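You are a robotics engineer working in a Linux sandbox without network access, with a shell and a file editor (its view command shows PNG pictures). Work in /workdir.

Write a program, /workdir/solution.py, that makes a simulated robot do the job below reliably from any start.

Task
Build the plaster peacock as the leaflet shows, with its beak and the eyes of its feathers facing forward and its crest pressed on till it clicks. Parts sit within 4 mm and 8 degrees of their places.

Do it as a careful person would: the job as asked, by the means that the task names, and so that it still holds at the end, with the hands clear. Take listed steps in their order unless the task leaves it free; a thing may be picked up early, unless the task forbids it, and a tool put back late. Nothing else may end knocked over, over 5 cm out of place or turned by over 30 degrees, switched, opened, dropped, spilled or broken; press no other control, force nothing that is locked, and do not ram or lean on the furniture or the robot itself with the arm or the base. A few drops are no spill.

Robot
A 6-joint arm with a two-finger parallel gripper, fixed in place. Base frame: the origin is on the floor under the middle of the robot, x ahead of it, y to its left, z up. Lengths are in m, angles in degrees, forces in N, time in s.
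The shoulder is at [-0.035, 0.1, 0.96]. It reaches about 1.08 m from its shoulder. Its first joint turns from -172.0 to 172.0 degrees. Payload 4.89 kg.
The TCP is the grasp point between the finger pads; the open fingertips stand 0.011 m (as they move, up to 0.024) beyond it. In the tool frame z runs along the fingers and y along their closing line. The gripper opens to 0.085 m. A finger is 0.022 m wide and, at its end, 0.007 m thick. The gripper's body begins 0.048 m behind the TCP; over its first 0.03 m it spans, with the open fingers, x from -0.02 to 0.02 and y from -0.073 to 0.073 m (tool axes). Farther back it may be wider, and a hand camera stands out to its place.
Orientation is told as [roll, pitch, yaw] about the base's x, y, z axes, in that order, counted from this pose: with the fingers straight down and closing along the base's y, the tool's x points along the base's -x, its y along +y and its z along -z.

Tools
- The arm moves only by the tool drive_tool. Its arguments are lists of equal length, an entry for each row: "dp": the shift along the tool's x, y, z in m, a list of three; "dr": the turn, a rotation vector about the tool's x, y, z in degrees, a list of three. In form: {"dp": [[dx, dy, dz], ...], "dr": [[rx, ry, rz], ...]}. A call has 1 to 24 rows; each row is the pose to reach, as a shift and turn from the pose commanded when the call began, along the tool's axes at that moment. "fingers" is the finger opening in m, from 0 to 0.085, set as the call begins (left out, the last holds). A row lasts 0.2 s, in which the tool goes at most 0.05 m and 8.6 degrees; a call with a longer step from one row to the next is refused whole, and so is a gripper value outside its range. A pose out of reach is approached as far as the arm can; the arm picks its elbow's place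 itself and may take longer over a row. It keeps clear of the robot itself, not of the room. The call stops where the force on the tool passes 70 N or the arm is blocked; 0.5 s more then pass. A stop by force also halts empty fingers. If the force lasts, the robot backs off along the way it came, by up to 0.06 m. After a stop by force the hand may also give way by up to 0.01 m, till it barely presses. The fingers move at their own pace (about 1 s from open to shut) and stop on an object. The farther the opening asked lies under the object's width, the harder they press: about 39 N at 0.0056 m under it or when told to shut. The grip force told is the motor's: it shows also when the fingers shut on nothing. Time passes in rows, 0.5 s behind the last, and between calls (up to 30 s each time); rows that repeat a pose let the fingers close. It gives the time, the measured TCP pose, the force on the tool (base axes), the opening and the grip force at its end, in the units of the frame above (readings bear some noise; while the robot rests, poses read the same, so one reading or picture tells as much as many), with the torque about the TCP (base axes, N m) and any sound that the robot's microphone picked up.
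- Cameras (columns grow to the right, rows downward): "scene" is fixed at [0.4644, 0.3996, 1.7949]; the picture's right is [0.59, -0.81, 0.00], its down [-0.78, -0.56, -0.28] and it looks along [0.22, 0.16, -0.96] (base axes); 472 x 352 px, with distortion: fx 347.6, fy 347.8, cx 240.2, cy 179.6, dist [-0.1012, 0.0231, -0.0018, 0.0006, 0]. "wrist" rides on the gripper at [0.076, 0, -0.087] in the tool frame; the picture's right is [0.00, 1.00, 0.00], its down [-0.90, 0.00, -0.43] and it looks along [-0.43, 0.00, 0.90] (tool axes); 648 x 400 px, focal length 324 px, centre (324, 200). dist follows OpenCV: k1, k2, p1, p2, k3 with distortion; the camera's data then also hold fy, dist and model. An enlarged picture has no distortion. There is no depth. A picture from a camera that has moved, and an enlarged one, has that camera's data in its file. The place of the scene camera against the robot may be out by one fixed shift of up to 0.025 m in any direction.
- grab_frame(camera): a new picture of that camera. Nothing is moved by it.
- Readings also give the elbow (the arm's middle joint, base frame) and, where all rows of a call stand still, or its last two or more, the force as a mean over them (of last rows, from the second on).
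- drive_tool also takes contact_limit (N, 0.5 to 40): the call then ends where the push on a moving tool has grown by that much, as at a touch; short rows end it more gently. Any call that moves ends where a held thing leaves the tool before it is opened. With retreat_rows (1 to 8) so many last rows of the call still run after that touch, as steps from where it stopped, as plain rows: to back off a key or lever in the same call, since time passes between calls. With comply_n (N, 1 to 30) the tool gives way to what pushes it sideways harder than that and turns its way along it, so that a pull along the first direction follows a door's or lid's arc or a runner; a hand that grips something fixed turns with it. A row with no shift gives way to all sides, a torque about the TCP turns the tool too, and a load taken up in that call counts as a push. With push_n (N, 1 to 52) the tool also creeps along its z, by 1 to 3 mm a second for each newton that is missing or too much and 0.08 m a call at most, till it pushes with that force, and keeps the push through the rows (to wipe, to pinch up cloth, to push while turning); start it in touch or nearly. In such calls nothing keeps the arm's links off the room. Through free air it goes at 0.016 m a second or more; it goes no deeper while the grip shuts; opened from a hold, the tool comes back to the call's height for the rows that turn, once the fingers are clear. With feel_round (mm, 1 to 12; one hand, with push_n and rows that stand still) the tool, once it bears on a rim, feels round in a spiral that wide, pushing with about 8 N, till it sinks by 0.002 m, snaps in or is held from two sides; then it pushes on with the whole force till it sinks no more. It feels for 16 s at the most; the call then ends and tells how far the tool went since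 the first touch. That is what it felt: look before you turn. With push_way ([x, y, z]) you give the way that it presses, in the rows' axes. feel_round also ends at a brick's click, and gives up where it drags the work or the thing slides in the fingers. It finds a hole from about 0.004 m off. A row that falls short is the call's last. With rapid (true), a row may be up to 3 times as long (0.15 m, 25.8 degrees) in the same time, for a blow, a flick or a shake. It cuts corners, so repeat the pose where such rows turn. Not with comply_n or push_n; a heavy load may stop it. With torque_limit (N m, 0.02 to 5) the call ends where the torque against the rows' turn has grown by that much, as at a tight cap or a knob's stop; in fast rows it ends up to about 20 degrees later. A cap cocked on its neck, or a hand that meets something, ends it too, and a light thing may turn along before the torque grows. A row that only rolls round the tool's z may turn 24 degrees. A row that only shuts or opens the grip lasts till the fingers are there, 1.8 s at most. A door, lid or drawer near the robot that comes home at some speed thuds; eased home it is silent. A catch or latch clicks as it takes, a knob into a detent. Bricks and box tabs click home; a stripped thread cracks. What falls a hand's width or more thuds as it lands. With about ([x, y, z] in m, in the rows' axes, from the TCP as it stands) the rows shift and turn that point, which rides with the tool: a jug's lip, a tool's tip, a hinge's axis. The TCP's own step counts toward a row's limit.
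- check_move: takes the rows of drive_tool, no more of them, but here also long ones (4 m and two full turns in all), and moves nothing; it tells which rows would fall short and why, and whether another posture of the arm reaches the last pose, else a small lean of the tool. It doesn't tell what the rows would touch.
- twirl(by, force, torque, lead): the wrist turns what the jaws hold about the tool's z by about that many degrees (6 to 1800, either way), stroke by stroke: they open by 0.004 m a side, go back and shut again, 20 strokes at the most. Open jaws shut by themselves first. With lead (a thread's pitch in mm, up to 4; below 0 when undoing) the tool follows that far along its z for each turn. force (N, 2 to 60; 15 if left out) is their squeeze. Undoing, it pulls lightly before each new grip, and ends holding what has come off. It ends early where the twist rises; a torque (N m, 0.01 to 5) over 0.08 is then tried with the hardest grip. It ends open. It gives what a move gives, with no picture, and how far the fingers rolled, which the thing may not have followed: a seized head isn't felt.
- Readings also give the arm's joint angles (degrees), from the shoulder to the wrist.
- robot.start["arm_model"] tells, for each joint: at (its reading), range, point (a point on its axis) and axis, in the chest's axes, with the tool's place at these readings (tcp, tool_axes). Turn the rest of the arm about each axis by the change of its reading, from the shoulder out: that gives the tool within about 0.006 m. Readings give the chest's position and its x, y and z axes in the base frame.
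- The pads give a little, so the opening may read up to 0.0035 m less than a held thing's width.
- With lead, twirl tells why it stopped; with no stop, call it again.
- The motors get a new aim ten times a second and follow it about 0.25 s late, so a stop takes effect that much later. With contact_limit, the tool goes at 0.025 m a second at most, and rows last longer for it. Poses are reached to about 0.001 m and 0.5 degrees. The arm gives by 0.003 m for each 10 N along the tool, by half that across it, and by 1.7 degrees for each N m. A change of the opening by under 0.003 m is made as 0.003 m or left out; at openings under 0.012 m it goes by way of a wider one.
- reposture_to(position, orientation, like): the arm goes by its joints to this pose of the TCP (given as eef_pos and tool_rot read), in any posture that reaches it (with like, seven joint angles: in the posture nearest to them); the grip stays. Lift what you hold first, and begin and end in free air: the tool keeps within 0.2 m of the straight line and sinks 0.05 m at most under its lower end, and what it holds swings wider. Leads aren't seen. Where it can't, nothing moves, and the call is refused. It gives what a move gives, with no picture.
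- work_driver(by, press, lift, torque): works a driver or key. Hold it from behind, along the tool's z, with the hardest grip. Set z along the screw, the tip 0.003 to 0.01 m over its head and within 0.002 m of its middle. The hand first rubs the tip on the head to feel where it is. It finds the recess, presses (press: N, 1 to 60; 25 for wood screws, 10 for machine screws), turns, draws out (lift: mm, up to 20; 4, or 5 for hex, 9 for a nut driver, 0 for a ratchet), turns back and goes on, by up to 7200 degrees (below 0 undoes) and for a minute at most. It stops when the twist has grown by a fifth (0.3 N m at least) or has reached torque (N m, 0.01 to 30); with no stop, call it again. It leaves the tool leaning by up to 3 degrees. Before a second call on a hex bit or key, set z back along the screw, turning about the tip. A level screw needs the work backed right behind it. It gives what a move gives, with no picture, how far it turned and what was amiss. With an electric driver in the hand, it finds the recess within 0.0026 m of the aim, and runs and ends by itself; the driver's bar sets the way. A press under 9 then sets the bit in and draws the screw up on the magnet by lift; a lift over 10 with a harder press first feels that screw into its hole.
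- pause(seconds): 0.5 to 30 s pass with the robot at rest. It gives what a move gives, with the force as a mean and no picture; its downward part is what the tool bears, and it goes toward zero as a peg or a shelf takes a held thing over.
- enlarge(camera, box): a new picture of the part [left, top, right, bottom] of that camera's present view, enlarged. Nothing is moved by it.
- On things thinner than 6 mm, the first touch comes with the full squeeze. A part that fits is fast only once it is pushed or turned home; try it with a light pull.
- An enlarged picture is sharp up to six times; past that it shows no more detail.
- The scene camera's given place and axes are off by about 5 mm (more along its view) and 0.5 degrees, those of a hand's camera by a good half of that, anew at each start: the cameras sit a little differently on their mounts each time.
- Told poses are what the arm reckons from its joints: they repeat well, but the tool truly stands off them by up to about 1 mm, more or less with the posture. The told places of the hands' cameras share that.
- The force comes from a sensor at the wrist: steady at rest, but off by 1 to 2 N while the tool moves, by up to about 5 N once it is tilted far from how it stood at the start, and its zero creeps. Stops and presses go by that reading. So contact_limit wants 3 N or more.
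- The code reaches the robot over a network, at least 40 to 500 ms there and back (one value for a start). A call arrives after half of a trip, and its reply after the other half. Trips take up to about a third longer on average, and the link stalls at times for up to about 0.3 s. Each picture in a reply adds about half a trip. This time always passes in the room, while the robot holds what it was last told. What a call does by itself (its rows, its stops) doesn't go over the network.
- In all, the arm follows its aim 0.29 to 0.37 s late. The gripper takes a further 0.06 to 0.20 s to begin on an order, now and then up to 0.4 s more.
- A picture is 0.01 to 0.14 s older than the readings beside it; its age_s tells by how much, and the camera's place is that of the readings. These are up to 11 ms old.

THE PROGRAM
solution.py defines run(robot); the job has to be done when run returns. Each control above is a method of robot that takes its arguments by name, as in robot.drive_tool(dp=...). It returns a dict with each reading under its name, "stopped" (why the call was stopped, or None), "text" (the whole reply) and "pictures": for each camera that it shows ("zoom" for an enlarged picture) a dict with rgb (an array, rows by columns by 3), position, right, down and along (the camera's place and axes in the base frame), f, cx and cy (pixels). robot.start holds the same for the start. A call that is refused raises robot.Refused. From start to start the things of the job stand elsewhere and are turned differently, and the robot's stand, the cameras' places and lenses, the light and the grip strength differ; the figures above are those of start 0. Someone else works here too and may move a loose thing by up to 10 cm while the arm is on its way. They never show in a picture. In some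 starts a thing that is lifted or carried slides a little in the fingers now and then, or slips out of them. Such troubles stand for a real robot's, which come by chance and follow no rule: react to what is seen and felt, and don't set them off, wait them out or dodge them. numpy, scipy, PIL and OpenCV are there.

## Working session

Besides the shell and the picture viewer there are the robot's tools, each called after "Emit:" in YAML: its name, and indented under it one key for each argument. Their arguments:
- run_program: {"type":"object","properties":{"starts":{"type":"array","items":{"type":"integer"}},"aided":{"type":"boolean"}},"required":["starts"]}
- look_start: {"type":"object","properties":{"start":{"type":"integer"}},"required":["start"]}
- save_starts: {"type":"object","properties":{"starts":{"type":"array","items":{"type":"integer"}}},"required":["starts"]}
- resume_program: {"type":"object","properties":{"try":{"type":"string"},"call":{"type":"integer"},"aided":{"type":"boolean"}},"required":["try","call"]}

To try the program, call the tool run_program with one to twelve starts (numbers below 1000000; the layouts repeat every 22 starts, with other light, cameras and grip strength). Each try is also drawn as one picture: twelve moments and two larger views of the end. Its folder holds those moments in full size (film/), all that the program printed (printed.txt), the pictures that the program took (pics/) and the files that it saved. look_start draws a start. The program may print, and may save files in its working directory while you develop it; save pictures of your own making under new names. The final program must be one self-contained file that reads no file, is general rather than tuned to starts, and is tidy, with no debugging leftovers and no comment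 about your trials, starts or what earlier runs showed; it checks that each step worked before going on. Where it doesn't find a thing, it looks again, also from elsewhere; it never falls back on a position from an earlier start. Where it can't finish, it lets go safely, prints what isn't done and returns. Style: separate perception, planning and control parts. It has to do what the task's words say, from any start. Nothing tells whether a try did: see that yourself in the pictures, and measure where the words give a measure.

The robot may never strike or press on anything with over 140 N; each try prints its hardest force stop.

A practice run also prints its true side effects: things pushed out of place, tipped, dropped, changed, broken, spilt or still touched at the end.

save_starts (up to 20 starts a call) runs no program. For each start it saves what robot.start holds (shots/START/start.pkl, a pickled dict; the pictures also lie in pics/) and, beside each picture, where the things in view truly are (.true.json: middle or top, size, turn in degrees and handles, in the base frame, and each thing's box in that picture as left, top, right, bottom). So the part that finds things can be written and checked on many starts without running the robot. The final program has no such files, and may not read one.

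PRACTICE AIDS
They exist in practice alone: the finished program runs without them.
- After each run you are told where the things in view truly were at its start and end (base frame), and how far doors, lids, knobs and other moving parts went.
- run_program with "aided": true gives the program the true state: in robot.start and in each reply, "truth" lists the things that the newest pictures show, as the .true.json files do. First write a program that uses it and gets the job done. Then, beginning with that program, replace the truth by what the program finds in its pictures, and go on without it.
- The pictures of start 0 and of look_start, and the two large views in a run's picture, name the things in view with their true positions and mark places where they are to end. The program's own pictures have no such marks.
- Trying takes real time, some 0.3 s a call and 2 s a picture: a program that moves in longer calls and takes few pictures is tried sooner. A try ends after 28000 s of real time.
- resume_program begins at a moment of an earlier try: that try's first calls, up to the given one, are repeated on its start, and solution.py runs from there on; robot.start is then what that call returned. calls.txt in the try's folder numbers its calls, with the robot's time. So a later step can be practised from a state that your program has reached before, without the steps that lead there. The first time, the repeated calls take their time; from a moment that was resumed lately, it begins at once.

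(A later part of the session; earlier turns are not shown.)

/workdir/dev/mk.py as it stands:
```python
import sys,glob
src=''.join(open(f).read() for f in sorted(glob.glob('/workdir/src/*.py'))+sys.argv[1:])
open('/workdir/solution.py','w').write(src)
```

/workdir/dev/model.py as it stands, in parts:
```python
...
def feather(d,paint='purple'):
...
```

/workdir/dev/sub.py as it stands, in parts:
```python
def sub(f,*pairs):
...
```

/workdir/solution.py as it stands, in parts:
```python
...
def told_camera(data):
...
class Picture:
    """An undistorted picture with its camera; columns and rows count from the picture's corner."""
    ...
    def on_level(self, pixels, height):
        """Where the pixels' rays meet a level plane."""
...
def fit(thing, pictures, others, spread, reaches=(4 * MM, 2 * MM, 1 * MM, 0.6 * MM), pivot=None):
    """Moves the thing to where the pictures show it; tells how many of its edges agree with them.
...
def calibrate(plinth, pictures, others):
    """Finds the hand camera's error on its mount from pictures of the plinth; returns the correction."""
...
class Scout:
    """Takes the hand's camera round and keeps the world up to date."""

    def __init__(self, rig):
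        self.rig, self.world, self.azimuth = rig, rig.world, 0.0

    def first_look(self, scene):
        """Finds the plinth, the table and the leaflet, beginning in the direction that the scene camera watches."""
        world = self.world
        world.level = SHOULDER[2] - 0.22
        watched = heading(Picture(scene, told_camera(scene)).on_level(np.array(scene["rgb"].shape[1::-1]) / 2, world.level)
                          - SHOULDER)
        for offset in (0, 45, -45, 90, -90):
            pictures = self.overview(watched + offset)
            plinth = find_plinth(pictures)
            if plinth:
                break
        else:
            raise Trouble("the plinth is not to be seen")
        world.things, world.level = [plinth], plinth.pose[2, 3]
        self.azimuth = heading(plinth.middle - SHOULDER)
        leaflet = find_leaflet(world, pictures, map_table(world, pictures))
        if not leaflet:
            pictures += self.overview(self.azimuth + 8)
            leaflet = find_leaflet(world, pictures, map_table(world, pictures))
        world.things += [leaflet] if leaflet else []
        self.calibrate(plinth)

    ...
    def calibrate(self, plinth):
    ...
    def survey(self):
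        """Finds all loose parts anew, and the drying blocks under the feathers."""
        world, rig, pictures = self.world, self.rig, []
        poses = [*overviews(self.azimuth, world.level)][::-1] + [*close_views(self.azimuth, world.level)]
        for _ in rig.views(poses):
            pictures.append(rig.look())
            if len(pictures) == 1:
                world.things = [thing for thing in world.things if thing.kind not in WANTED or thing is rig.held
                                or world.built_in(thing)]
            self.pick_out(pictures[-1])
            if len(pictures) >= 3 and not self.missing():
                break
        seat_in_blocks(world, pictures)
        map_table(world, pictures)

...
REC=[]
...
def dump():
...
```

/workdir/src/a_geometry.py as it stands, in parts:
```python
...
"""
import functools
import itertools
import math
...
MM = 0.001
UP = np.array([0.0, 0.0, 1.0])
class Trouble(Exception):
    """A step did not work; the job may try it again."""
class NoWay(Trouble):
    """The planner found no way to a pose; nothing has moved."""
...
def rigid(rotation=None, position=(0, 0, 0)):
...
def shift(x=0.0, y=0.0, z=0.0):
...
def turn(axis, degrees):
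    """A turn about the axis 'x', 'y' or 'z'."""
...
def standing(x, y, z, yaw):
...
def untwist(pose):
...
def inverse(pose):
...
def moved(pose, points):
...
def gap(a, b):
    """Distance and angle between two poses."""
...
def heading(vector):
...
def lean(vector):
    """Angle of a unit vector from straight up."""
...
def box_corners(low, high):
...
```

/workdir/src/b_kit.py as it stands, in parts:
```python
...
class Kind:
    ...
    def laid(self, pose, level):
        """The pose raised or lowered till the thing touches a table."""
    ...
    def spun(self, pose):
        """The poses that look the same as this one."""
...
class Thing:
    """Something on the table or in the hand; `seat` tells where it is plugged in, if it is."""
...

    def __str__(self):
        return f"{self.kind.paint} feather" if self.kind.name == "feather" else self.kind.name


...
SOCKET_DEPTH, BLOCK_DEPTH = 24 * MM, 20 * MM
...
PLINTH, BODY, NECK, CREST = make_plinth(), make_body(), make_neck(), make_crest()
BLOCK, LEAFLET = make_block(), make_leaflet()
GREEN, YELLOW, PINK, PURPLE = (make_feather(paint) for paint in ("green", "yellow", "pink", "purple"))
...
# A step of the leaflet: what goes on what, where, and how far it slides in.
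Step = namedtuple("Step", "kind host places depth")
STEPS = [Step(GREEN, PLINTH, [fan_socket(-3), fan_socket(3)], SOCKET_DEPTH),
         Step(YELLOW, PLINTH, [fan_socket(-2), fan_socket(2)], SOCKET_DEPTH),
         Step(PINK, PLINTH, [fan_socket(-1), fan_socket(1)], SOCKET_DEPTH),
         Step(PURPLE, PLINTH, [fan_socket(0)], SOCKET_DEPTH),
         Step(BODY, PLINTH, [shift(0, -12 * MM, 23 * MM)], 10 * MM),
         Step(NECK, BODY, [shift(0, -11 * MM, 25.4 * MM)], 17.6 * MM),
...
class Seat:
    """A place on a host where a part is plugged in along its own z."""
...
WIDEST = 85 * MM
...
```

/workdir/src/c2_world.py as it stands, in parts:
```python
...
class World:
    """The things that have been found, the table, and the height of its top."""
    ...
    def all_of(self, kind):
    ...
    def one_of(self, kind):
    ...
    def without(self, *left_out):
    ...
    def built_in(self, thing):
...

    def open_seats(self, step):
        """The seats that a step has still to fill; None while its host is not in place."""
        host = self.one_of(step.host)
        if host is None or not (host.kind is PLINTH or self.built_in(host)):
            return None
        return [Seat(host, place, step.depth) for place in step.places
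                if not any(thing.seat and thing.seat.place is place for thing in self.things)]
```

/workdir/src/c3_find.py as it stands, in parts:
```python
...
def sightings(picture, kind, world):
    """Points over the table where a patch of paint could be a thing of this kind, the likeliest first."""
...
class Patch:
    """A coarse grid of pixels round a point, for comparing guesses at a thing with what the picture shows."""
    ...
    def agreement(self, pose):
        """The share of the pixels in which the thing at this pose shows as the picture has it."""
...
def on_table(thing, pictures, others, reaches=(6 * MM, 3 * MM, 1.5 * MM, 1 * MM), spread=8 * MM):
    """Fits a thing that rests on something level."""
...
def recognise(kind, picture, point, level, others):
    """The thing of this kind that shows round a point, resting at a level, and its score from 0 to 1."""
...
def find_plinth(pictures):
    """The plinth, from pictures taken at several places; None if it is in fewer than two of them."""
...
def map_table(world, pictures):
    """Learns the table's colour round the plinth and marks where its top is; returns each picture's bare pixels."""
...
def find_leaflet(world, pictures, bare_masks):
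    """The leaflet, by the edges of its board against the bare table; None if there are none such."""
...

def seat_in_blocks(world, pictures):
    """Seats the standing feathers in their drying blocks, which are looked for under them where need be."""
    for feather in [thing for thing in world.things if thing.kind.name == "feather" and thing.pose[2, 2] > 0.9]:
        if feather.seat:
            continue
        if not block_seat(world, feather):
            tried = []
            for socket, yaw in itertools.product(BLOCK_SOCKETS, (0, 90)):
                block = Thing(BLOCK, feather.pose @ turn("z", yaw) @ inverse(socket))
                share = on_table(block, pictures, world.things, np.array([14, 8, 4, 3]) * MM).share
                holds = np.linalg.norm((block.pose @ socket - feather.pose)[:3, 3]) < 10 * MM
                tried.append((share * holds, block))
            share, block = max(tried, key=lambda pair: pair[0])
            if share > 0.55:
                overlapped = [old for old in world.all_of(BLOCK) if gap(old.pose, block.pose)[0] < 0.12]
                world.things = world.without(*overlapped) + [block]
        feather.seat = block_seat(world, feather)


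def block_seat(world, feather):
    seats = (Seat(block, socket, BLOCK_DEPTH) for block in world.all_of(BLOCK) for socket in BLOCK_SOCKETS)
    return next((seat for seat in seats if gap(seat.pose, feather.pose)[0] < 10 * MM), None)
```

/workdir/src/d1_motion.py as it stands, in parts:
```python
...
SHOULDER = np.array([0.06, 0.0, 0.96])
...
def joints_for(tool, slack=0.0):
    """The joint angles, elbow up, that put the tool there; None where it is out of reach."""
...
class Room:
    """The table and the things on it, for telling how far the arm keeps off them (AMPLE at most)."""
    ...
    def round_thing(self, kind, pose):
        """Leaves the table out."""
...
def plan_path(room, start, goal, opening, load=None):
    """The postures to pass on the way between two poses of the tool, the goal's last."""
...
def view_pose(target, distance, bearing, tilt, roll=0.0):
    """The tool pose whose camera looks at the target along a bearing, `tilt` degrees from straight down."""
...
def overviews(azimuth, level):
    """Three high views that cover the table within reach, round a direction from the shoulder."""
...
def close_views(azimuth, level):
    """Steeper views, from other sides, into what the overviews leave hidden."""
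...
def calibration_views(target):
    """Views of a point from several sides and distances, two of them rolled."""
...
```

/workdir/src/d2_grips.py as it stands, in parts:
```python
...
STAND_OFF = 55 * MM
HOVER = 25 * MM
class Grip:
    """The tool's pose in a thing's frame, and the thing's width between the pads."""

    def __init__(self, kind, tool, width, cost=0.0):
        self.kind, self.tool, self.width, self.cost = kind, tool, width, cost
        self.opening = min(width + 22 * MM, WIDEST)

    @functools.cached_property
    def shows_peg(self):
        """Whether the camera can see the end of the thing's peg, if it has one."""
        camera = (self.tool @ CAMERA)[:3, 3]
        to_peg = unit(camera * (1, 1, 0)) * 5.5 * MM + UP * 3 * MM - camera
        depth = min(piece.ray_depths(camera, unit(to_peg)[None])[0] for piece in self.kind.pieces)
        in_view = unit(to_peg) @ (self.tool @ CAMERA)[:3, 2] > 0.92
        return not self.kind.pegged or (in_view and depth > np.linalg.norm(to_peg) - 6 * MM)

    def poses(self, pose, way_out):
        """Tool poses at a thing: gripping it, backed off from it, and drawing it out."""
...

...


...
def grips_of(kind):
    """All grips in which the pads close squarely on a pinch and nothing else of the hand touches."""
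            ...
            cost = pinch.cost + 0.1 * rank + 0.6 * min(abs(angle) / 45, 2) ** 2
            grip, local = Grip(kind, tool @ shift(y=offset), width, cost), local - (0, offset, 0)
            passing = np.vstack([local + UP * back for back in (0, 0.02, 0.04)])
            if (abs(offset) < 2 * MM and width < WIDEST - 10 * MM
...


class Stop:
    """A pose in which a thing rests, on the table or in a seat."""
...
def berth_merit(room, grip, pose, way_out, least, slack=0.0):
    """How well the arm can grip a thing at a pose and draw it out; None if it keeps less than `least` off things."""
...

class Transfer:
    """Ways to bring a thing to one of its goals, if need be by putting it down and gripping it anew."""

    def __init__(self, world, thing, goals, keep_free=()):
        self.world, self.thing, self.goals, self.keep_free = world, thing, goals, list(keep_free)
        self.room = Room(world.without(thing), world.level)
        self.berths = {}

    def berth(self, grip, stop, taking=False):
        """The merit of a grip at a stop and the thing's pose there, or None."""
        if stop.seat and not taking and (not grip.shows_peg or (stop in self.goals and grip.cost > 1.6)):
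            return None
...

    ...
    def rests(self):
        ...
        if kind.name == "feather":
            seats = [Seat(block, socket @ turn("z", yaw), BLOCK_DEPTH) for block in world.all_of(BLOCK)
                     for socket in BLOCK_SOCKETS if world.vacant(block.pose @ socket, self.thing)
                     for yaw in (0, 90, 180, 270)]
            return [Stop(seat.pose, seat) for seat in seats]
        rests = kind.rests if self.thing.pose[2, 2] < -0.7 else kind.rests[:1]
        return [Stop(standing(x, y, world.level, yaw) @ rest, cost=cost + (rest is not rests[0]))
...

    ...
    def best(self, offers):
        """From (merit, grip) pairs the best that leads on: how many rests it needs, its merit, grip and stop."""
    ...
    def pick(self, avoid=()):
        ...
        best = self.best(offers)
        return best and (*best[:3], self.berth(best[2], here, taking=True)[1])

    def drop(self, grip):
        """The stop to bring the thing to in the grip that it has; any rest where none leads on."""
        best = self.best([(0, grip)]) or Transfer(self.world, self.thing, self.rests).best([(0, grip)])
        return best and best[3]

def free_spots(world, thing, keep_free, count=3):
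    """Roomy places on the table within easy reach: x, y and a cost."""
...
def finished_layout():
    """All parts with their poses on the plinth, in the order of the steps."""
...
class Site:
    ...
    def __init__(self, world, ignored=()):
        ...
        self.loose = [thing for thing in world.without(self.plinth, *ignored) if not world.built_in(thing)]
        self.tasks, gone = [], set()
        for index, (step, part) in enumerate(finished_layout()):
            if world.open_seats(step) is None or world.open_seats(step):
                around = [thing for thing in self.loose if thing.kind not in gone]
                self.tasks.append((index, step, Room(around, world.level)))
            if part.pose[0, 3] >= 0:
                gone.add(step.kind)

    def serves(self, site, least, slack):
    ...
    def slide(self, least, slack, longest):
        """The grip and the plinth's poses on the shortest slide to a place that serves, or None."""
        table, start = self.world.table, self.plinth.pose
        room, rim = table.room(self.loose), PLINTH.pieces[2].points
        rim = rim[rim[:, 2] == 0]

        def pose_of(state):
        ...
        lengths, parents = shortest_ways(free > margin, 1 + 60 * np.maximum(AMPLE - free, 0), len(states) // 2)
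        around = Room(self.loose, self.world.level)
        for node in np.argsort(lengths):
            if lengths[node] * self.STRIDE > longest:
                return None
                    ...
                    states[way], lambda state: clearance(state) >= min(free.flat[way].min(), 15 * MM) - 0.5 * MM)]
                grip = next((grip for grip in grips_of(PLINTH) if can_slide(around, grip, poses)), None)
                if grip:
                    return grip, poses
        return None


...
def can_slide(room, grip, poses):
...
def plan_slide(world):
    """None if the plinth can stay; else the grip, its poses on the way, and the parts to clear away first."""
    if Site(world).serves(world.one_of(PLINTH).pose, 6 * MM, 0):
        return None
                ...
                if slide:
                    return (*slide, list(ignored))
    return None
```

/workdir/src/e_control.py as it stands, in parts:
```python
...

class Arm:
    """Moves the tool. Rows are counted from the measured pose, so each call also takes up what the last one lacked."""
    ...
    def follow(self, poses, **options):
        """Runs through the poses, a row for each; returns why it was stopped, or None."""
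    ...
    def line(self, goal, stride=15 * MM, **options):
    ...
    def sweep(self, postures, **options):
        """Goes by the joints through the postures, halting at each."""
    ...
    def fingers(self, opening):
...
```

```bash
cd /workdir; python - <<'E'
exec(open('dev/sub.py').read())
sub('src/c3_find.py',
('''        feather.seat = block_seat(world, feather)

''','''        feather.seat = block_seat(world, feather)
        feather.pose = feather.seat.pose if feather.seat else feather.pose

'''),
('''    seats = (Seat(block, socket, BLOCK_DEPTH) for block in world.all_of(BLOCK) for socket in BLOCK_SOCKETS)
    return next((seat for seat in seats if gap(seat.pose, feather.pose)[0] < 10 * MM), None)
''','''    near = [seat for seat in world.block_seats() if gap(seat.pose, feather.pose)[0] < 10 * MM]
    return min(near, key=lambda seat: gap(seat.pose, feather.pose)[1], default=None)


def fit_seated(thing, pictures, others, heights=(0.0,)):
    """Fits a thing in its seat, which it may not have reached the bottom of."""
    seat, home, results = thing.seat, thing.home(), []
    for height in heights:
        thing.pose = home @ shift(z=height)
        spread = (0.7 * MM, 0.7 * MM, 3 * MM, 2, 2, 0.01 if thing.kind.turned else 2)
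        results.append((fit(thing, pictures, others, spread, pivot=home @ shift(z=seat.depth * 0.7)), thing.pose))
    match, thing.pose = max(results, key=lambda result: result[0].evidence)
    return match


def fit_held(thing, pivot, picture, others, firm=False):
    """Fits a thing between the pads, where it may have slid or swung; `firm` says that its depth there is known."""
    start, results = thing.pose, []
    spread = (2 * MM, 0.5 * MM, (0.2 if firm else 1.5) * MM, 1, 3, 0.01 if thing.kind.turned else 1)
    for swing in (0, -7, 7, -15, 15, -25, 25):
        thing.pose = pivot @ turn("y", swing) @ inverse(pivot) @ start
        match = fit(thing, [picture], others, spread, np.array([6, 3, 1.5, 0.8, 0.6]) * MM, pivot)
        results.append((match.share - abs(swing) / 400, match, thing.pose))
        if match.share > 0.9 and swing == 0:
            break
    _, match, thing.pose = max(results, key=lambda result: result[0])
    return match
'''))
sub('src/b_kit.py',
('''    def __str__(self):
''','''    def home(self):
        """The pose at the bottom of its seat."""
        return min(self.kind.spun(self.seat.pose), key=lambda pose: gap(pose, self.pose)[1])

    def window(self, margin=10 * MM):
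        """The corners of a box round it."""
        return moved(self.pose, box_corners(self.kind.corners[0] - margin, self.kind.corners[-1] + margin))

    def __str__(self):
'''))
sub('src/c2_world.py',
('''    def open_seats(self, step):
        """The seats that a step has still to fill; None while its host is not in place."""
        host = self.one_of(step.host)
        if host is None or not (host.kind is PLINTH or self.built_in(host)):
            return None
        return [Seat(host, place, step.depth) for place in step.places
                if not any(thing.seat and thing.seat.place is place for thing in self.things)]
''','''    def block_seats(self):
        return [Seat(block, socket @ turn("z", yaw), BLOCK_DEPTH) for block in self.all_of(BLOCK)
                for socket in BLOCK_SOCKETS for yaw in (0, 90, 180, 270)]

    def open_places(self, step):
        return [place for place in step.places
                if not any(thing.seat and thing.seat.place is place for thing in self.things)]

    def open_steps(self):
        return [step for step in STEPS if self.open_places(step)]

    def spares(self, step):
        """The parts for a step that are not in their places; those in the hand or on the plinth first."""
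        spares = [thing for thing in self.all_of(step.kind)
                  if not (thing.seat and any(thing.seat.place is place for place in step.places))]
        return [thing for thing in spares if self.built_in(thing)] or spares
'''),("those in the hand or on the plinth first","only those on the plinth, if there are such"))
sub('src/d2_grips.py',
('''    """The tool's pose in a thing's frame, and the thing's width between the pads."""

    def __init__(self, kind, tool, width, cost=0.0):
        self.kind, self.tool, self.width, self.cost = kind, tool, width, cost
        self.opening = min(width + 22 * MM, WIDEST)
''','''    """The tool's pose in a thing's frame, the thing's width between the pads, and where they touch it (tool frame)."""

    def __init__(self, kind, tool, width, touch, cost):
        self.kind, self.tool, self.width, self.touch, self.cost = kind, tool, width, touch, cost
        self.opening = min(width + 22 * MM, WIDEST)

    def with_tool(self, tool):
        return Grip(self.kind, tool, self.width, self.touch, self.cost)
'''),
('''            grip, local = Grip(kind, tool @ shift(y=offset), width, cost), local - (0, offset, 0)
''','''            grip = Grip(kind, tool @ shift(y=offset), width, shift(x * MM, 0, z * MM), cost)
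            local = local - (0, offset, 0)
'''),
('''    """Ways to bring a thing to one of its goals, if need be by putting it down and gripping it anew."""

    def __init__(self, world, thing, goals, keep_free=()):
        self.world, self.thing, self.goals, self.keep_free = world, thing, goals, list(keep_free)
        self.room = Room(world.without(thing), world.level)
        self.berths = {}
''','''    """Ways to bring a thing to one of the seats, if need be by putting it down and gripping it anew.

    Without seats the goal is any rest that keeps away from the things in `keep_free`.
    """

    def __init__(self, world, thing, seats=(), keep_free=()):
        self.world, self.thing, self.keep_free = world, thing, list(keep_free)
        self.room, self.berths = Room(world.without(thing), world.level), {}
        self.goals = [Stop(seat.pose, seat) for seat in seats] or self.rests
'''),
('''(not grip.shows_peg or (stop in self.goals and grip.cost > 1.6)):''','''(not grip.shows_peg or (stop.seat.host.kind is PLINTH and grip.cost > 1.9)):'''),
('''            seats = [Seat(block, socket @ turn("z", yaw), BLOCK_DEPTH) for block in world.all_of(BLOCK)
                     for socket in BLOCK_SOCKETS if world.vacant(block.pose @ socket, self.thing)
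                     for yaw in (0, 90, 180, 270)]
            return [Stop(seat.pose, seat) for seat in seats]
''','''            return [Stop(seat.pose, seat) for seat in world.block_seats() if world.vacant(seat.pose, self.thing)]
'''),
('''Transfer(self.world, self.thing, self.rests).best([(0, grip)])''','''Transfer(self.world, self.thing, (), self.keep_free).best([(0, grip)])'''),
('''        self.tasks, gone = [], set()
        for index, (step, part) in enumerate(finished_layout()):
            if world.open_seats(step) is None or world.open_seats(step):
                around = [thing for thing in self.loose if thing.kind not in gone]
                self.tasks.append((index, step, Room(around, world.level)))
            if part.pose[0, 3] >= 0:
                gone.add(step.kind)
''','''        self.tasks = []
        for index, (step, _) in enumerate(finished_layout()):
            if world.open_places(step):
                gone = [earlier.kind for earlier in STEPS[:STEPS.index(step) + (len(world.open_places(step)) == 1)]]
                self.tasks.append((index, step, Room([thing for thing in self.loose if thing.kind not in gone],
                                                     world.level)))
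'''),
('''        table, start = self.world.table, self.plinth.pose
''','''        table, start = self.world.table, self.plinth.pose
        if self.serves(start, least, slack):
            return None, [start]
'''),
('''                grip = next((grip for grip in grips_of(PLINTH) if can_slide(around, grip, poses)), None)
                if grip:
                    return grip, poses
        return None
''','''                if all(around.round_thing(kind, pose @ place) > 8 * MM for pose in poses for kind, place in riders):
                    grip = next((grip for grip in grips if can_slide(around, grip, poses)), None)
                    if grip:
                        return grip, poses
        return None
'''),
('''        around = Room(self.loose, self.world.level)
''','''        around, built = Room(self.loose, self.world.level), self.world.riders(self.plinth)
        riders = [(thing.kind, inverse(start) @ thing.pose) for thing in built]
        grips = [grip for grip in grips_of(PLINTH)
                 if berth_merit(Room(built, self.world.level), grip, start, UP * MM, 4 * MM, 30) is not None]
'''),
('''            if lengths[node] * self.STRIDE > longest:''','''            if lengths[node] * self.STRIDE > longest or not grips:'''),
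('''    """None if the plinth can stay; else the grip, its poses on the way, and the parts to clear away first."""
''','''    """The grip, the plinth's poses on its way, and the parts to clear away first; None if all can or must stay."""
'''))
sub('src/b_kit.py',('''Step = namedtuple("Step", "kind host places depth")''','''Step = namedtuple("Step", "kind host places depth")'''))
E
cat > src/f_rig.py <<'E'


class Rig:
    """The arm among the things, and the thing that it holds."""

    def __init__(self, robot):
        self.arm, self.world = Arm(robot), World()
        self.held = self.grip = None

    def track(self):
        """Moves the held thing along with the tool; it is given up for lost when the pads press on nothing."""
        if self.held and self.arm.squeeze < HOLDING:
            lost, self.held = self.held, None
            self.world.things.remove(lost)
            raise Trouble(f"the {lost} has slipped out of the fingers")
        if self.held:
            self.held.pose = self.arm.pose @ inverse(self.grip.tool)

    def go(self, tool, opening=None):
        """Travels to a pose on a free path; empty fingers may take a new opening on the way."""
        load = self.held and (self.held.kind, inverse(self.grip.tool))
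        room = Room(self.world.without(self.held), self.world.level)
        postures = plan_path(room, self.arm.pose, tool, max(opening or 0, self.arm.width), load)
        if opening and abs(opening - self.arm.width) > 3 * MM:
            self.arm.fingers(opening)
        try:
            self.arm.sweep(postures)
        finally:
            self.track()

    def nose(self, tool, stride, limit):
        """Goes straight to a pose; tells whether it touched something with `limit` newtons on the way."""
        touched = self.arm.line(tool, stride, contact_limit=limit)
        self.track()
        return bool(touched)

    def look(self, points=None):
        return self.arm.picture(points)

    def views(self, poses):
        """Goes to each of the poses that it can get to."""
        for pose in poses:
            try:
                self.go(pose, None if self.held else WIDEST)
            except NoWay:
                continue
            yield pose
E
cat > src/g_scout.py <<'E'


# ============================================================================
# The job: looking for things
# ============================================================================

WANTED = {kind: len(step.places) for kind in (PINK, PURPLE, YELLOW, GREEN, BODY, NECK, CREST)
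          for step in STEPS if step.kind is kind}
SURE, SEEN = 0.72, 0.45


class Scout:
    """Takes the hand's camera round and keeps the world up to date."""

    def __init__(self, rig):
        self.rig, self.world, self.azimuth = rig, rig.world, 0.0

    def first_look(self, scene):
        """Finds the plinth, the table and the leaflet, beginning in the direction that the scene camera watches."""
        world = self.world
        world.level = SHOULDER[2] - 0.22
        middle = Picture(scene, told_camera(scene)).on_level(np.array(scene["rgb"].shape[1::-1]) / 2, world.level)
        plinth, pictures = self.search_plinth(heading(middle - SHOULDER))
        world.things, world.level = [plinth], plinth.pose[2, 3]
        self.azimuth = heading(plinth.middle - SHOULDER)
        leaflet = find_leaflet(world, pictures, map_table(world, pictures))
        if not leaflet:
            pictures += self.overview(self.azimuth + 8)
            leaflet = find_leaflet(world, pictures, map_table(world, pictures))
        world.things += [leaflet] if leaflet else []
        self.rig.arm.correction = calibrate(plinth, self.fan_pictures(5), world.things)
        world.level = plinth.pose[2, 3]

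    def overview(self, azimuth):
        return [self.rig.look() for _ in self.rig.views(overviews(azimuth, self.world.level))]

    def search_plinth(self, azimuth):
        for offset in (0, 10, 45, -45, 90, -90):
            pictures = self.overview(azimuth + offset)
            plinth = find_plinth(pictures)
            if plinth:
                return plinth, pictures
        raise Trouble("the plinth is not to be seen")

    def fan_pictures(self, count):
        fan = moved(self.world.one_of(PLINTH).pose, PLINTH.painted_centre)
        window = fan + box_corners([-0.05] * 3, [0.05] * 3)
        return [self.rig.look(window) for _ in itertools.islice(self.rig.views(calibration_views(fan)), count)]

    def refit(self, thing, pictures, reaches, spread):
        """Corrects the pose of something that stands on the table, if the pictures show it near there."""
        before = thing.pose
        thing.pose = thing.kind.laid(before, self.world.level) if before[2, 2] < 0.9 else standing(
            *before[:2, 3], self.world.level + thing.kind.foot, heading(before[:, 0]))
        match = on_table(thing, pictures, self.world.things, np.array(reaches) * MM, spread * MM)
        thing.pose, after = before, thing.pose
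        if match.share > SEEN:
            self.world.put(thing, after)
        return match

    def locate_plinth(self):
        world, plinth = self.world, self.world.one_of(PLINTH)
        if self.refit(plinth, self.fan_pictures(2), (14, 8, 5, 3, 1.5, 1), 15).share < 0.6:
            world.put(plinth, self.search_plinth(self.azimuth)[0].pose)
            if self.refit(plinth, self.fan_pictures(2), (10, 6, 3, 1.5, 1), 15).share < SEEN:
                raise Trouble("the plinth's place is unclear")

    def missing(self):
        return [kind for kind, count in WANTED.items() if len(self.world.all_of(kind)) < count]

    def survey(self):
        """Finds all loose parts anew, and the drying blocks under the feathers."""
        world, rig, pictures = self.world, self.rig, []
        poses = [*overviews(self.azimuth, world.level)][::-1] + [*close_views(self.azimuth, world.level)]
        for _ in rig.views(poses):
            pictures.append(rig.look())
            if len(pictures) == 1:
                world.things = [thing for thing in world.things if thing.kind not in WANTED or thing is rig.held
                                or world.built_in(thing)]
            for kind in self.missing():
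                for point in sightings(pictures[-1], kind, world)[:4]:
                    thing = kind in self.missing() and self.examine(kind, point)
                    world.things += [thing] if thing else []
            if len(pictures) >= 3 and not self.missing():
                break
        for block in world.all_of(BLOCK):
            if self.refit(block, pictures[:3], (8, 4, 3), 8).share < 0.55:
                world.things.remove(block)
        seat_in_blocks(world, pictures)
        map_table(world, pictures)

    def examine(self, kind, point):
        """The thing of this kind that a closer picture shows round a point, or None."""
        closer = self.rig.look(point + box_corners([-kind.radius] * 3, [kind.radius] * 3))
        thing, score = recognise(kind, closer, point, self.world.level, self.world.things)
        return thing if score > SURE else None

    def glance(self, picture):
        """Looks for small parts that have been moved near the hand; tells whether there are any."""
        world, changed = self.world, False
        for thing in world.without(self.rig.held):
            if thing.kind in (BODY, NECK, CREST) and not thing.seat:
                for point in sightings(picture, thing.kind, world)[:2]:
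                    found = (np.linalg.norm((point - self.rig.arm.pose[:3, 3])[:2]) < 0.2
                             and self.examine(thing.kind, point))
                    if found and np.linalg.norm(found.middle - thing.middle) > 4 * MM:
                        print(f"The {thing} has been moved.")
                        thing.pose, changed = found.pose, True
                        break
        return changed

    def confirm(self, thing, picture):
        """Corrects the pose of a thing from a near picture, which has to show it about there."""
        if thing.seat:
            before = thing.pose
            match = fit_seated(thing, [picture], self.world.things, [(inverse(thing.home()) @ before)[2, 3]])
            thing.pose, after = before, thing.pose
            self.world.put(thing, after)
        elif thing.kind in WANTED:
            match = self.refit(thing, [picture], (6, 3, 1.5, 1, 0.6), 5)
        else:
            match = self.refit(thing, [picture], (4, 2, 1, 0.6), 2)
        if match.share < SEEN and match.expected > 30:
            raise Trouble(f"the {thing} is not where it was")

    def gauge(self, picture, firm=False):
        """Finds how the held thing sits between the pads."""
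        rig, tool = self.rig, self.rig.arm.pose
        match = fit_held(rig.held, tool @ rig.grip.touch, picture, self.world.things, firm)
        if match.share < SEEN:
            rig.track()
            raise Trouble(f"the {rig.held} is hard to make out in the fingers")
        rig.grip = rig.grip.with_tool(inverse(rig.held.pose) @ tool)

    def inspect(self):
        """Looks the build over. Parts that are gone are forgotten, and those that sit badly count as not done."""
        world, plinth = self.world, self.world.one_of(PLINTH)
        riders = world.riders(plinth)
        if not riders:
            return
        window = np.vstack([thing.window() for thing in riders] + [moved(plinth.pose, PLINTH.pieces[0].points)])
        pictures = [self.rig.look(window) for _ in itertools.islice(self.rig.views(inspection_views(plinth)), 2)]
        if not pictures or self.refit(plinth, pictures, (4, 2, 1, 1), 3).share < SEEN:
            raise Trouble("the plinth is not where it was")
        for thing in riders:
            if thing in world.things:
                self.judge(thing, pictures)

    def judge(self, thing, pictures):
        world, seat, tried = self.world, thing.seat, []
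        yaws = {"feather": (0, 180), "body": (0, 180), "neck": (0, 90, 180, 270), "crest": (0,)}[thing.kind.name]
        for yaw in yaws:
            thing.seat = Seat(seat.host, seat.place @ turn("z", yaw), seat.depth) if yaw else seat
            match = fit_seated(thing, pictures, world.things, np.linspace(0, seat.depth, 4)[:1 if yaw else 4])
            shown = np.mean([Patch(picture, thing.kind, thing.middle, world.without(thing)).agreement(thing.pose)
                             for picture in pictures])
            tried.append((match.share + shown - 0.05 * bool(yaw), match, thing.seat, thing.pose))
        _, match, thing.seat, thing.pose = max(tried, key=lambda result: result[0])
        off = np.linalg.norm(thing.middle - moved(thing.home(), thing.kind.centre))
        if match.share < SEEN:
            print(f"The {thing} is no longer in its seat.")
            world.things = world.without(thing, *world.riders(thing))
        elif thing.seat is not seat or off > 3.3 * MM or lean(thing.home()[:3, :3].T @ thing.pose[:3, 2]) > 6.5:
            print(f"The {thing} does not sit right.")
            thing.seat = Seat(seat.host, thing.seat.place.copy(), seat.depth)
E
cat >> src/d1_motion.py <<'E'


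def inspection_views(plinth):
    """Views of the peacock, those from its front first."""
    target, backward = moved(plinth.pose, (0, 0.02, 0.11)), heading(plinth.pose[:, 1])
    for swing, tilt, rolls in ((25, 50, [0]), (-25, 50, [0]), (0, 35, [0, 180]), (55, 40, [0, 180]), (-55, 40, [0, 180]),
                               (155, 45, [0]), (-155, 45, [0]), (90, 30, [0]), (-90, 30, [0]), (180, 15, [0])):
        poses = [view_pose(target, 0.3, backward + swing, tilt, roll) for roll in rolls]
        yield next((pose for pose in poses if joints_for(pose) is not None), poses[0])
E
cat > src/h_hands.py <<'E'


# ============================================================================
# The job: handling things
# ============================================================================

SQUEEZE = 3.3 * MM
NUDGES = [(0, 0), (0, 0), (1.3, 0), (-1.3, 0), (0, 1.3), (0, -1.3), (2.6, 0), (-2.6, 0), (0, 2.6), (0, -2.6)]


class Hands:
    """Takes things up, plugs them in, sets them down and slides the plinth."""

    def __init__(self, rig, scout):
        self.rig, self.arm, self.world, self.scout = rig, rig.arm, rig.world, scout
        self.failed_grips = []

    def hover_over(self, thing, grip):
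        """Stands off from a thing and looks; tells whether all is still as planned."""
        before = thing.pose
        self.rig.go(thing.pose @ grip.tool @ shift(z=-STAND_OFF), grip.opening)
        picture = self.rig.look()
        if self.scout.glance(picture):
            return False
        if thing.seat and thing.seat.host.kind is BLOCK:
            self.scout.confirm(thing.seat.host, picture)
        self.scout.confirm(thing, picture if thing.kind is PLINTH else self.rig.look(thing.window()))
        return (np.linalg.norm(thing.middle - moved(before, thing.kind.centre)) < 4 * MM
                and gap(before, thing.pose)[1] < 5)

    def close_on(self, thing, grip):
        """Closes the fingers on a thing, gently enough for plaster."""
        arm, tool = self.arm, thing.pose @ grip.tool
        arm.line(tool @ shift(z=-0.85 * STAND_OFF))
        reached = not self.rig.nose(tool, 5 * MM, 5)
        if reached:
            arm.line(tool)
            arm.fingers(grip.width - SQUEEZE)
            if arm.squeeze < 2 * HOLDING:
                arm.fingers(max(grip.width - SQUEEZE - 3 * MM, 0))
        if not reached or arm.squeeze < 2 * HOLDING or not -7 * MM < arm.width - grip.width < 2 * MM:
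            self.failed_grips.append(grip)
            self.let_go(grip)
            raise Trouble(f"the fingers got no proper hold of the {thing}")

    def let_go(self, grip):
        self.arm.fingers(grip.opening)
        self.rig.held = None
        self.arm.line(self.arm.pose @ shift(z=-STAND_OFF), 8 * MM)

    def take(self, thing, seats, keep_free):
        """Picks a thing up in a grip that leads to one of the seats, or to a rest if none are given."""
        for _ in range(4):
            pick = Transfer(self.world, thing, seats, keep_free).pick(self.failed_grips)
            if not pick:
                raise NoWay(f"there is no way to take the {thing}")
            thing.pose = pick.pose
            if self.hover_over(thing, pick.grip):
                break
        else:
            raise Trouble(f"the place of the {thing} is unclear")
        self.close_on(thing, pick.grip)
        rig, way_out = self.rig, Stop(thing.pose, thing.seat).way_out
        rig.held, rig.grip, thing.seat = thing, pick.grip, None
        lifted = rigid(position=way_out) @ self.arm.pose
        if rig.nose(lifted, 5 * MM, 8) and rig.nose(lifted, 3 * MM, 12):
            self.failed_grips.append(pick.grip)
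            self.let_go(pick.grip)
            raise Trouble(f"the {thing} does not come free")
        self.scout.gauge(rig.look(thing.window()))

    def put(self, seats, keep_free):
        """Brings the held thing to one of the seats, or to a rest where it can be gripped anew."""
        rig, thing = self.rig, self.rig.held
        for _ in range(4):
            grip = rig.grip
            stop = Transfer(self.world, thing, seats, keep_free).drop(grip)
            if not stop:
                raise NoWay(f"there is no way to put the {thing} down")
            spin = stop.seat and inverse(stop.seat.pose) @ stop.pose
            rig.go(rigid(position=stop.way_out) @ stop.pose @ grip.tool)
            picture = rig.look()
            changed = self.scout.glance(picture)
            self.scout.gauge(rig.look(thing.window()))
            if stop.seat:
                self.scout.confirm(stop.seat.host, picture)
            far, angle = gap(grip.tool, rig.grip.tool)
            if not changed and far < 5 * MM and angle < 5:
                break
        if stop.seat:
            self.plug(stop.seat, spin)
        else:
            self.set_down(stop.pose)

    def set_down(self, pose):
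        rig, thing = self.rig, self.rig.held
        touched = rig.nose(shift(z=5 * MM) @ pose @ rig.grip.tool, 4 * MM, 3)
        if not touched and not rig.nose(shift(z=-8 * MM) @ pose @ rig.grip.tool, MM, 3):
            rig.nose(shift(z=HOVER) @ pose @ rig.grip.tool, 5 * MM, 8)
            raise Trouble(f"the {thing} did not meet the table")
        thing.pose = pose
        self.let_go(rig.grip)

    def plug(self, seat, spin):
        """Steers the held thing into a seat by eye and by touch, pushes it home and lets go."""
        rig, thing = self.rig, self.rig.held

        def tool_for(height, nudge=(0, 0)):
            return seat.pose @ spin @ shift(nudge[0] * MM, nudge[1] * MM, height) @ rig.grip.tool

        def height():
            return (inverse(seat.pose) @ thing.pose)[2, 3]

        def aim(firm=False):
            mouth = moved(seat.pose, box_corners((-0.02, -0.02, seat.depth), (0.02, 0.02, seat.depth)))
            picture = rig.look(np.r_[thing.window(4 * MM), mouth])
            self.scout.gauge(picture, firm)
            self.scout.confirm(seat.host, picture)

        try:
            for attempt, nudge in enumerate(NUDGES):
                if attempt == 0:
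                    rig.nose(tool_for(seat.depth + 7 * MM), 4 * MM, 4)
                    aim()
                rig.nose(tool_for(seat.depth + 3 * MM, nudge), 2 * MM, 4)
                rig.nose(tool_for(-6 * MM, nudge), 1.2 * MM, 5)
                if height() < 0.62 * seat.depth:
                    break
                if attempt == 0:
                    thing.pose = rigid(position=seat.pose[:3, 2] * (seat.depth - height())) @ thing.pose
                    aim(firm=True)
                rig.nose(rigid(position=seat.pose[:3, 2] * 4 * MM) @ self.arm.pose, 2 * MM, 8)
            else:
                raise Trouble(f"the {thing} does not find its seat")
            self.push_home(seat.pose[:3, 2], height)
        except Trouble:
            if rig.held:
                rig.nose(rigid(position=seat.pose[:3, 2] * (seat.depth + HOVER - height())) @ self.arm.pose, 4 * MM, 12)
            raise
        thing.seat = seat
        self.let_go(rig.grip)
        self.scout.confirm(thing, rig.look(thing.window()))

    def push_home(self, axis, height):
        """Pushes the held thing to the bottom of its seat; the crest ever harder, till it clicks."""
        rig = self.rig
        if rig.held.kind is not CREST:
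            rig.nose(rigid(position=-axis * (max(height(), 0) + 3 * MM)) @ self.arm.pose, 0.8 * MM, 8)
            return
        for force in (8, 12, 16, 22, 30):
            rig.nose(rigid(position=-axis * 14 * MM) @ self.arm.pose, 0.7 * MM, force)
            if "click" in self.arm.text:
                return
        raise Trouble("the crest did not click")

    def slide_plinth(self, grip, poses):
        """Slides the plinth over the table through the poses."""
        plinth = self.world.one_of(PLINTH)
        if not self.hover_over(plinth, grip):
            return
        self.close_on(plinth, grip)
        held_up = self.arm.follow([shift(z=MM) @ pose @ grip.tool for pose in poses + poses[-1:]], contact_limit=16)
        self.world.put(plinth, self.arm.pose @ inverse(grip.tool))
        self.let_go(grip)
        self.scout.locate_plinth()
        if held_up:
            raise Trouble("the plinth did not slide freely")
E
cat > src/i_job.py <<'E'


# ============================================================================
# The job: the leaflet's steps
# ============================================================================

class Job:
    """Does what the state of the build calls for next; after any trouble it looks at everything anew."""

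    MOST_ACTIONS, MOST_TROUBLES = 90, 14

    def __init__(self, robot):
        self.scene, self.rig = robot.start["pictures"]["scene"], Rig(robot)
        self.world, self.scout = self.rig.world, Scout(self.rig)
        self.hands = Hands(self.rig, self.scout)
        self.site_ready, self.clearing = False, None

    def build(self):
        """Tells whether the peacock stands finished and has been looked over."""
        troubles, informed = 0, False
        for _ in range(self.MOST_ACTIONS):
            try:
                if not informed:
                    self.take_stock()
                    informed = True
                if self.world.open_steps():
                    self.advance(self.world.open_steps()[0])
                    continue
                self.scout.inspect()
                if not self.world.open_steps():
                    return True
                informed = not self.scout.missing()
            except Trouble as trouble:
                print(f"Trouble: {trouble}.")
                troubles, informed = troubles + 1, False
                if troubles > self.MOST_TROUBLES:
                    break
        return False

    def take_stock(self):
        if self.world.one_of(PLINTH):
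            self.scout.locate_plinth()
            self.scout.inspect()
        else:
            self.scout.first_look(self.scene)
        self.scout.survey()
        self.site_ready = False

    def peacock_at(self, site):
        """The plinth and all its parts, as they would stand at a site."""
        return [Thing(PLINTH, site)] + [Thing(part.kind, site @ part.pose) for _, part in finished_layout()]

    def advance(self, step):
        """Does one thing toward a step."""
        world, held = self.world, self.rig.held
        seats = [Seat(world.one_of(step.host), place, step.depth) for place in world.open_places(step)]
        keep_free = self.peacock_at(world.one_of(PLINTH).pose)
        if held and (held.kind is not step.kind or self.clearing):
            self.hands.put((), self.clearing or keep_free)
            self.clearing = None
        elif held:
            self.hands.put([seat for seat in seats if world.vacant(seat.pose)], keep_free)
        elif not self.site_ready:
            self.prepare_site()
        else:
            self.fetch(step, seats, keep_free)

    def prepare_site(self):
        """Slides the plinth to where the arm reaches all its seats, after clearing away what is in the way."""
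        slide = plan_slide(self.world)
        if not slide:
            self.site_ready = True
        elif slide.blockers:
            self.clear_away(slide.blockers, [Thing(PLINTH, pose) for pose in slide.poses] + self.peacock_at(slide.poses[-1]))
        else:
            self.hands.slide_plinth(slide.grip, slide.poses)

    def clear_away(self, blockers, keep_free):
        movable = [thing for thing in blockers if Transfer(self.world, thing, (), keep_free).pick()]
        self.hands.take((movable or blockers)[0], (), keep_free)
        self.clearing = keep_free

    def fetch(self, step, seats, keep_free):
        """Takes up the best part for a step, or else something that keeps the hand from it."""
        world, spares = self.world, self.world.spares(step)
        if not spares:
            raise Trouble(f"no {Thing(step.kind, None)} is to be seen")
        for thing in spares:
            if world.riders(thing):
                return self.clear_away(world.riders(thing)[-1:], keep_free)
        choices = []
        for thing in spares:
            vacant = [seat for seat in seats if world.vacant(seat.pose, thing)]
            pick = Transfer(world, thing, vacant, keep_free).pick(self.hands.failed_grips)
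            choices += [((-pick.detours, pick.merit), thing, vacant)] if pick else []
        if choices:
            _, thing, vacant = max(choices, key=lambda choice: choice[0])
            return self.hands.take(thing, vacant, keep_free)
        blockers = blockers_of(world, spares[0], seats, keep_free)
        if not blockers:
            raise NoWay(f"there is no way to bring the {spares[0]} to its place")
        return self.clear_away(blockers, keep_free + spares)

    def withdraw(self):
        """Puts down what is still held and takes the hand up and away."""
        if self.rig.held:
            try:
                self.hands.put((), [])
            except Trouble as trouble:
                print(f"Trouble: {trouble}.")
        next(self.rig.views(overviews(self.scout.azimuth, self.world.level)), None)


def run(robot):
    job = Job(robot)
    done = job.build()
    try:
        job.withdraw()
    except Trouble as trouble:
        print(f"Trouble: {trouble}.")
    left = [str(Thing(step.kind, None)) for step in job.world.open_steps()]
    print("The peacock is built." if done else f"Not done: {', '.join(left) or 'the last check'}.")
E
python - <<'E'
exec(open('/workdir/dev/sub.py').read())
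sub('/workdir/src/e_control.py',('''class Arm:''','''HOLDING = 4.0


class Arm:'''))
sub('/workdir/src/d2_grips.py',
('''        return best and (*best[:3], self.berth(best[2], here, taking=True)[1])''','''        return best and Pick(*best[:3], self.berth(best[2], here, taking=True)[1])'''),
('''class Transfer:''','''Pick = namedtuple("Pick", "detours merit grip pose")
Slide = namedtuple("Slide", "grip poses blockers")


class Transfer:'''),
('''return (*slide, list(ignored))''','''return Slide(*slide, list(ignored))'''),
('''def free_spots(''','''def blockers_of(world, thing, seats, keep_free):
    """The loose parts without any one of which the thing could be brought to one of the seats."""
    blockers = []
    for other in world.without(thing):
        if other.kind.pinches and other.kind is not PLINTH and not world.built_in(other):
            emptier = copy.copy(world)
            emptier.things = world.without(other)
            blockers += [other] if Transfer(emptier, thing, seats, keep_free).pick() else []
    return blockers


def free_spots('''),
('''            if world.open_places(step):
                gone = [earlier.kind for earlier in STEPS[:STEPS.index(step) + (len(world.open_places(step)) == 1)]]
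                self.tasks.append((index, step, Room([thing for thing in self.loose if thing.kind not in gone],
                                                     world.level)))
''','''            if world.open_places(step):
                gone = {part.kind for _, part in finished_layout()[:index + 1]}
                gone -= {step.kind} if len(world.open_places(step)) > 1 else set()
                around = [thing for thing in self.loose if thing.kind not in gone]
                self.tasks.append((index, step, Room(around, world.level)))
'''))
sub('/workdir/src/a_geometry.py',('import functools\n','import copy\nimport functools\n'))
sub('/workdir/src/c3_find.py',('''        if feather.seat:
            continue
''','''        if world.built_in(feather):
            continue
'''),('''def seat_in_blocks(world, pictures):''','''def seat_in_blocks(world, pictures, held=None):'''),
('''[thing for thing in world.things if thing.kind.name == "feather" and thing.pose[2, 2] > 0.9]''','''[thing for thing in world.without(held) if thing.kind.name == "feather" and thing.pose[2, 2] > 0.9]'''))
sub('/workdir/src/g_scout.py',('seat_in_blocks(world, pictures)','seat_in_blocks(world, pictures, rig.held)'))
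E
cat > dev/debug.py <<'E'


import pickle as _pk,time as _tm,sys as _sys,traceback as _tb
np.set_printoptions(precision=1,suppress=True,linewidth=200)
SC=np.array([1e3]*3+[1]*3);LOG=[];RIGS=[];T0=_tm.time();REC=[];CALLS=[0]
def D(*a): print('%4.0f c%d'%(_tm.time()-T0,CALLS[0]),*a,file=open('debug.txt','a'))
def wrap(owner,name):
    def deco(f):
        old=getattr(owner,name) if owner else globals()[name]
        new=lambda *a,**k: f(old,*a,**k)
        setattr(owner,name,new) if owner else globals().__setitem__(name,new)
    return deco
def caller(n=3): return _sys._getframe(n).f_code.co_name
@wrap(Rig,'__init__')
def _(old,s,robot): old(s,robot);RIGS.append(s)
@wrap(Rig,'look')
def _(old,s,points=None):
    p=old(s,points);CALLS[0]+=1
    LOG.append((caller(),cv2.imencode('.png',(p.rgb*255+.5).astype(np.uint8))[1],p.camera,p.f,p.centre,s.arm.pose,s.arm.width,[(str(t),t.pose) for t in s.world.things],p.told));p.index=len(LOG)-1
    return p
@wrap(Arm,'note')
def _(old,s,reply):
    CALLS[0]+=hasattr(s,'pose')
    extra=[l for l in reply['text'].split('\n') if l and not l.startswith(('clock','eef','tool','joint','elbow','chest','ft_','force','gripper','finger','mean force'))]
    extra=[l for l in extra if any(w in l.lower() for w in ('sound','click','thud','crack','left','short','hear','block'))]
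    if extra: D('      SAYS',[l[:140] for l in extra])
    return old(s,reply)
@wrap(None,'recognise')
def _(old,kind,picture,point,level,others):
    t,sc=old(kind,picture,point,level,others);REC.append((picture.index,str(t),point,level,[(str(o),o.pose) for o in others]))
    if len(LOG)>40 or sc<SURE and sc>.55: D(f'  #{picture.index} recognise {t} {sc:.2f} at {t.middle*1e3} yaw {heading(t.pose[:,0]):.0f} up {t.pose[2,2]:.2f}')
    return t,sc
def fitlog(name,pics):
    @wrap(None,name)
    def _(old,t,*a,**k):
        p0=t.pose;m=old(t,*a,**k);pp=a[pics];pp=pp if isinstance(pp,list) else [pp]
        ref=t.home() if name=='fit_seated' else p0
        if caller() not in('refine','seat_in_blocks'): D(f'    #{[p.index for p in pp]} {name} {t} {m.share:.2f}/{m.expected}',untwist(inverse(ref)@t.pose)*SC)
        return m
fitlog('on_table',0);fitlog('fit_seated',0);fitlog('fit_held',1)
@wrap(Rig,'nose')
def _(old,s,tool,stride,limit):
    r=old(s,tool,stride,limit);f=_sys._getframe(2)
    if caller()=='push_home': f=f.f_back.f_back
    if 'seat' in f.f_locals and s.held:
        h=f.f_locals['seat'].pose@f.f_locals['spin'];D('    nose',limit,r,'off',untwist(inverse(h)@s.held.pose)*SC,'F',s.arm.force@h[:3,:3],'sq %.0f'%s.arm.squeeze)
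    elif r: D('    nose',caller(),limit,'touched; short by',untwist(inverse(tool)@s.arm.pose)*SC,'F',s.arm.force)
    return r
@wrap(Hands,'close_on')
def _(old,s,t,g):
    try: old(s,t,g)
    finally: D('  close_on',t,'cost %.2f'%g.cost,'tool',untwist(g.tool@turn('x',180))*SC,'w %.1f/%.1f'%(s.arm.width*1e3,g.width*1e3),'sq %.0f'%s.arm.squeeze)
@wrap(Hands,'take')
def _(old,s,t,seats,k): D('TAKE',t,len(seats),t.middle*1e3);old(s,t,seats,k)
@wrap(Hands,'put')
def _(old,s,seats,k): D('PUT',s.rig.held,len(seats));old(s,seats,k)
@wrap(Hands,'slide_plinth')
def _(old,s,g,poses): D('SLIDE',untwist(poses[0])*SC,untwist(poses[-1])*SC);old(s,g,poses)
@wrap(Job,'take_stock')
def _(old,s): D('STOCK');old(s);D('  missing',[k.paint for k in s.scout.missing()],'blocks',len(s.world.all_of(BLOCK)),'corr',untwist(s.rig.arm.correction)*SC)
@wrap(Trouble,'__init__')
def _(old,s,*a):
    old(s,*a)
    if caller()!='plan_path': D('TROUBLE',*a)
@wrap(None,'run')
def _(old,robot):
    try: old(robot)
    finally:
        w=RIGS[0].world;D('END')
        _pk.dump(LOG,open('log.pkl','wb'));_pk.dump((REC,[(str(t),t.pose) for t in w.things],w.level,np.packbits(w.table.usable),np.packbits(w.table.outline),RIGS[0].arm.correction),open('world.pkl','wb'))
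Job.MOST_TROUBLES=3
E
python dev/mk.py dev/debug.py; python -c "import solution"; python -m pyflakes solution.py 2>/dev/null | head
```

```text
(no output)
```

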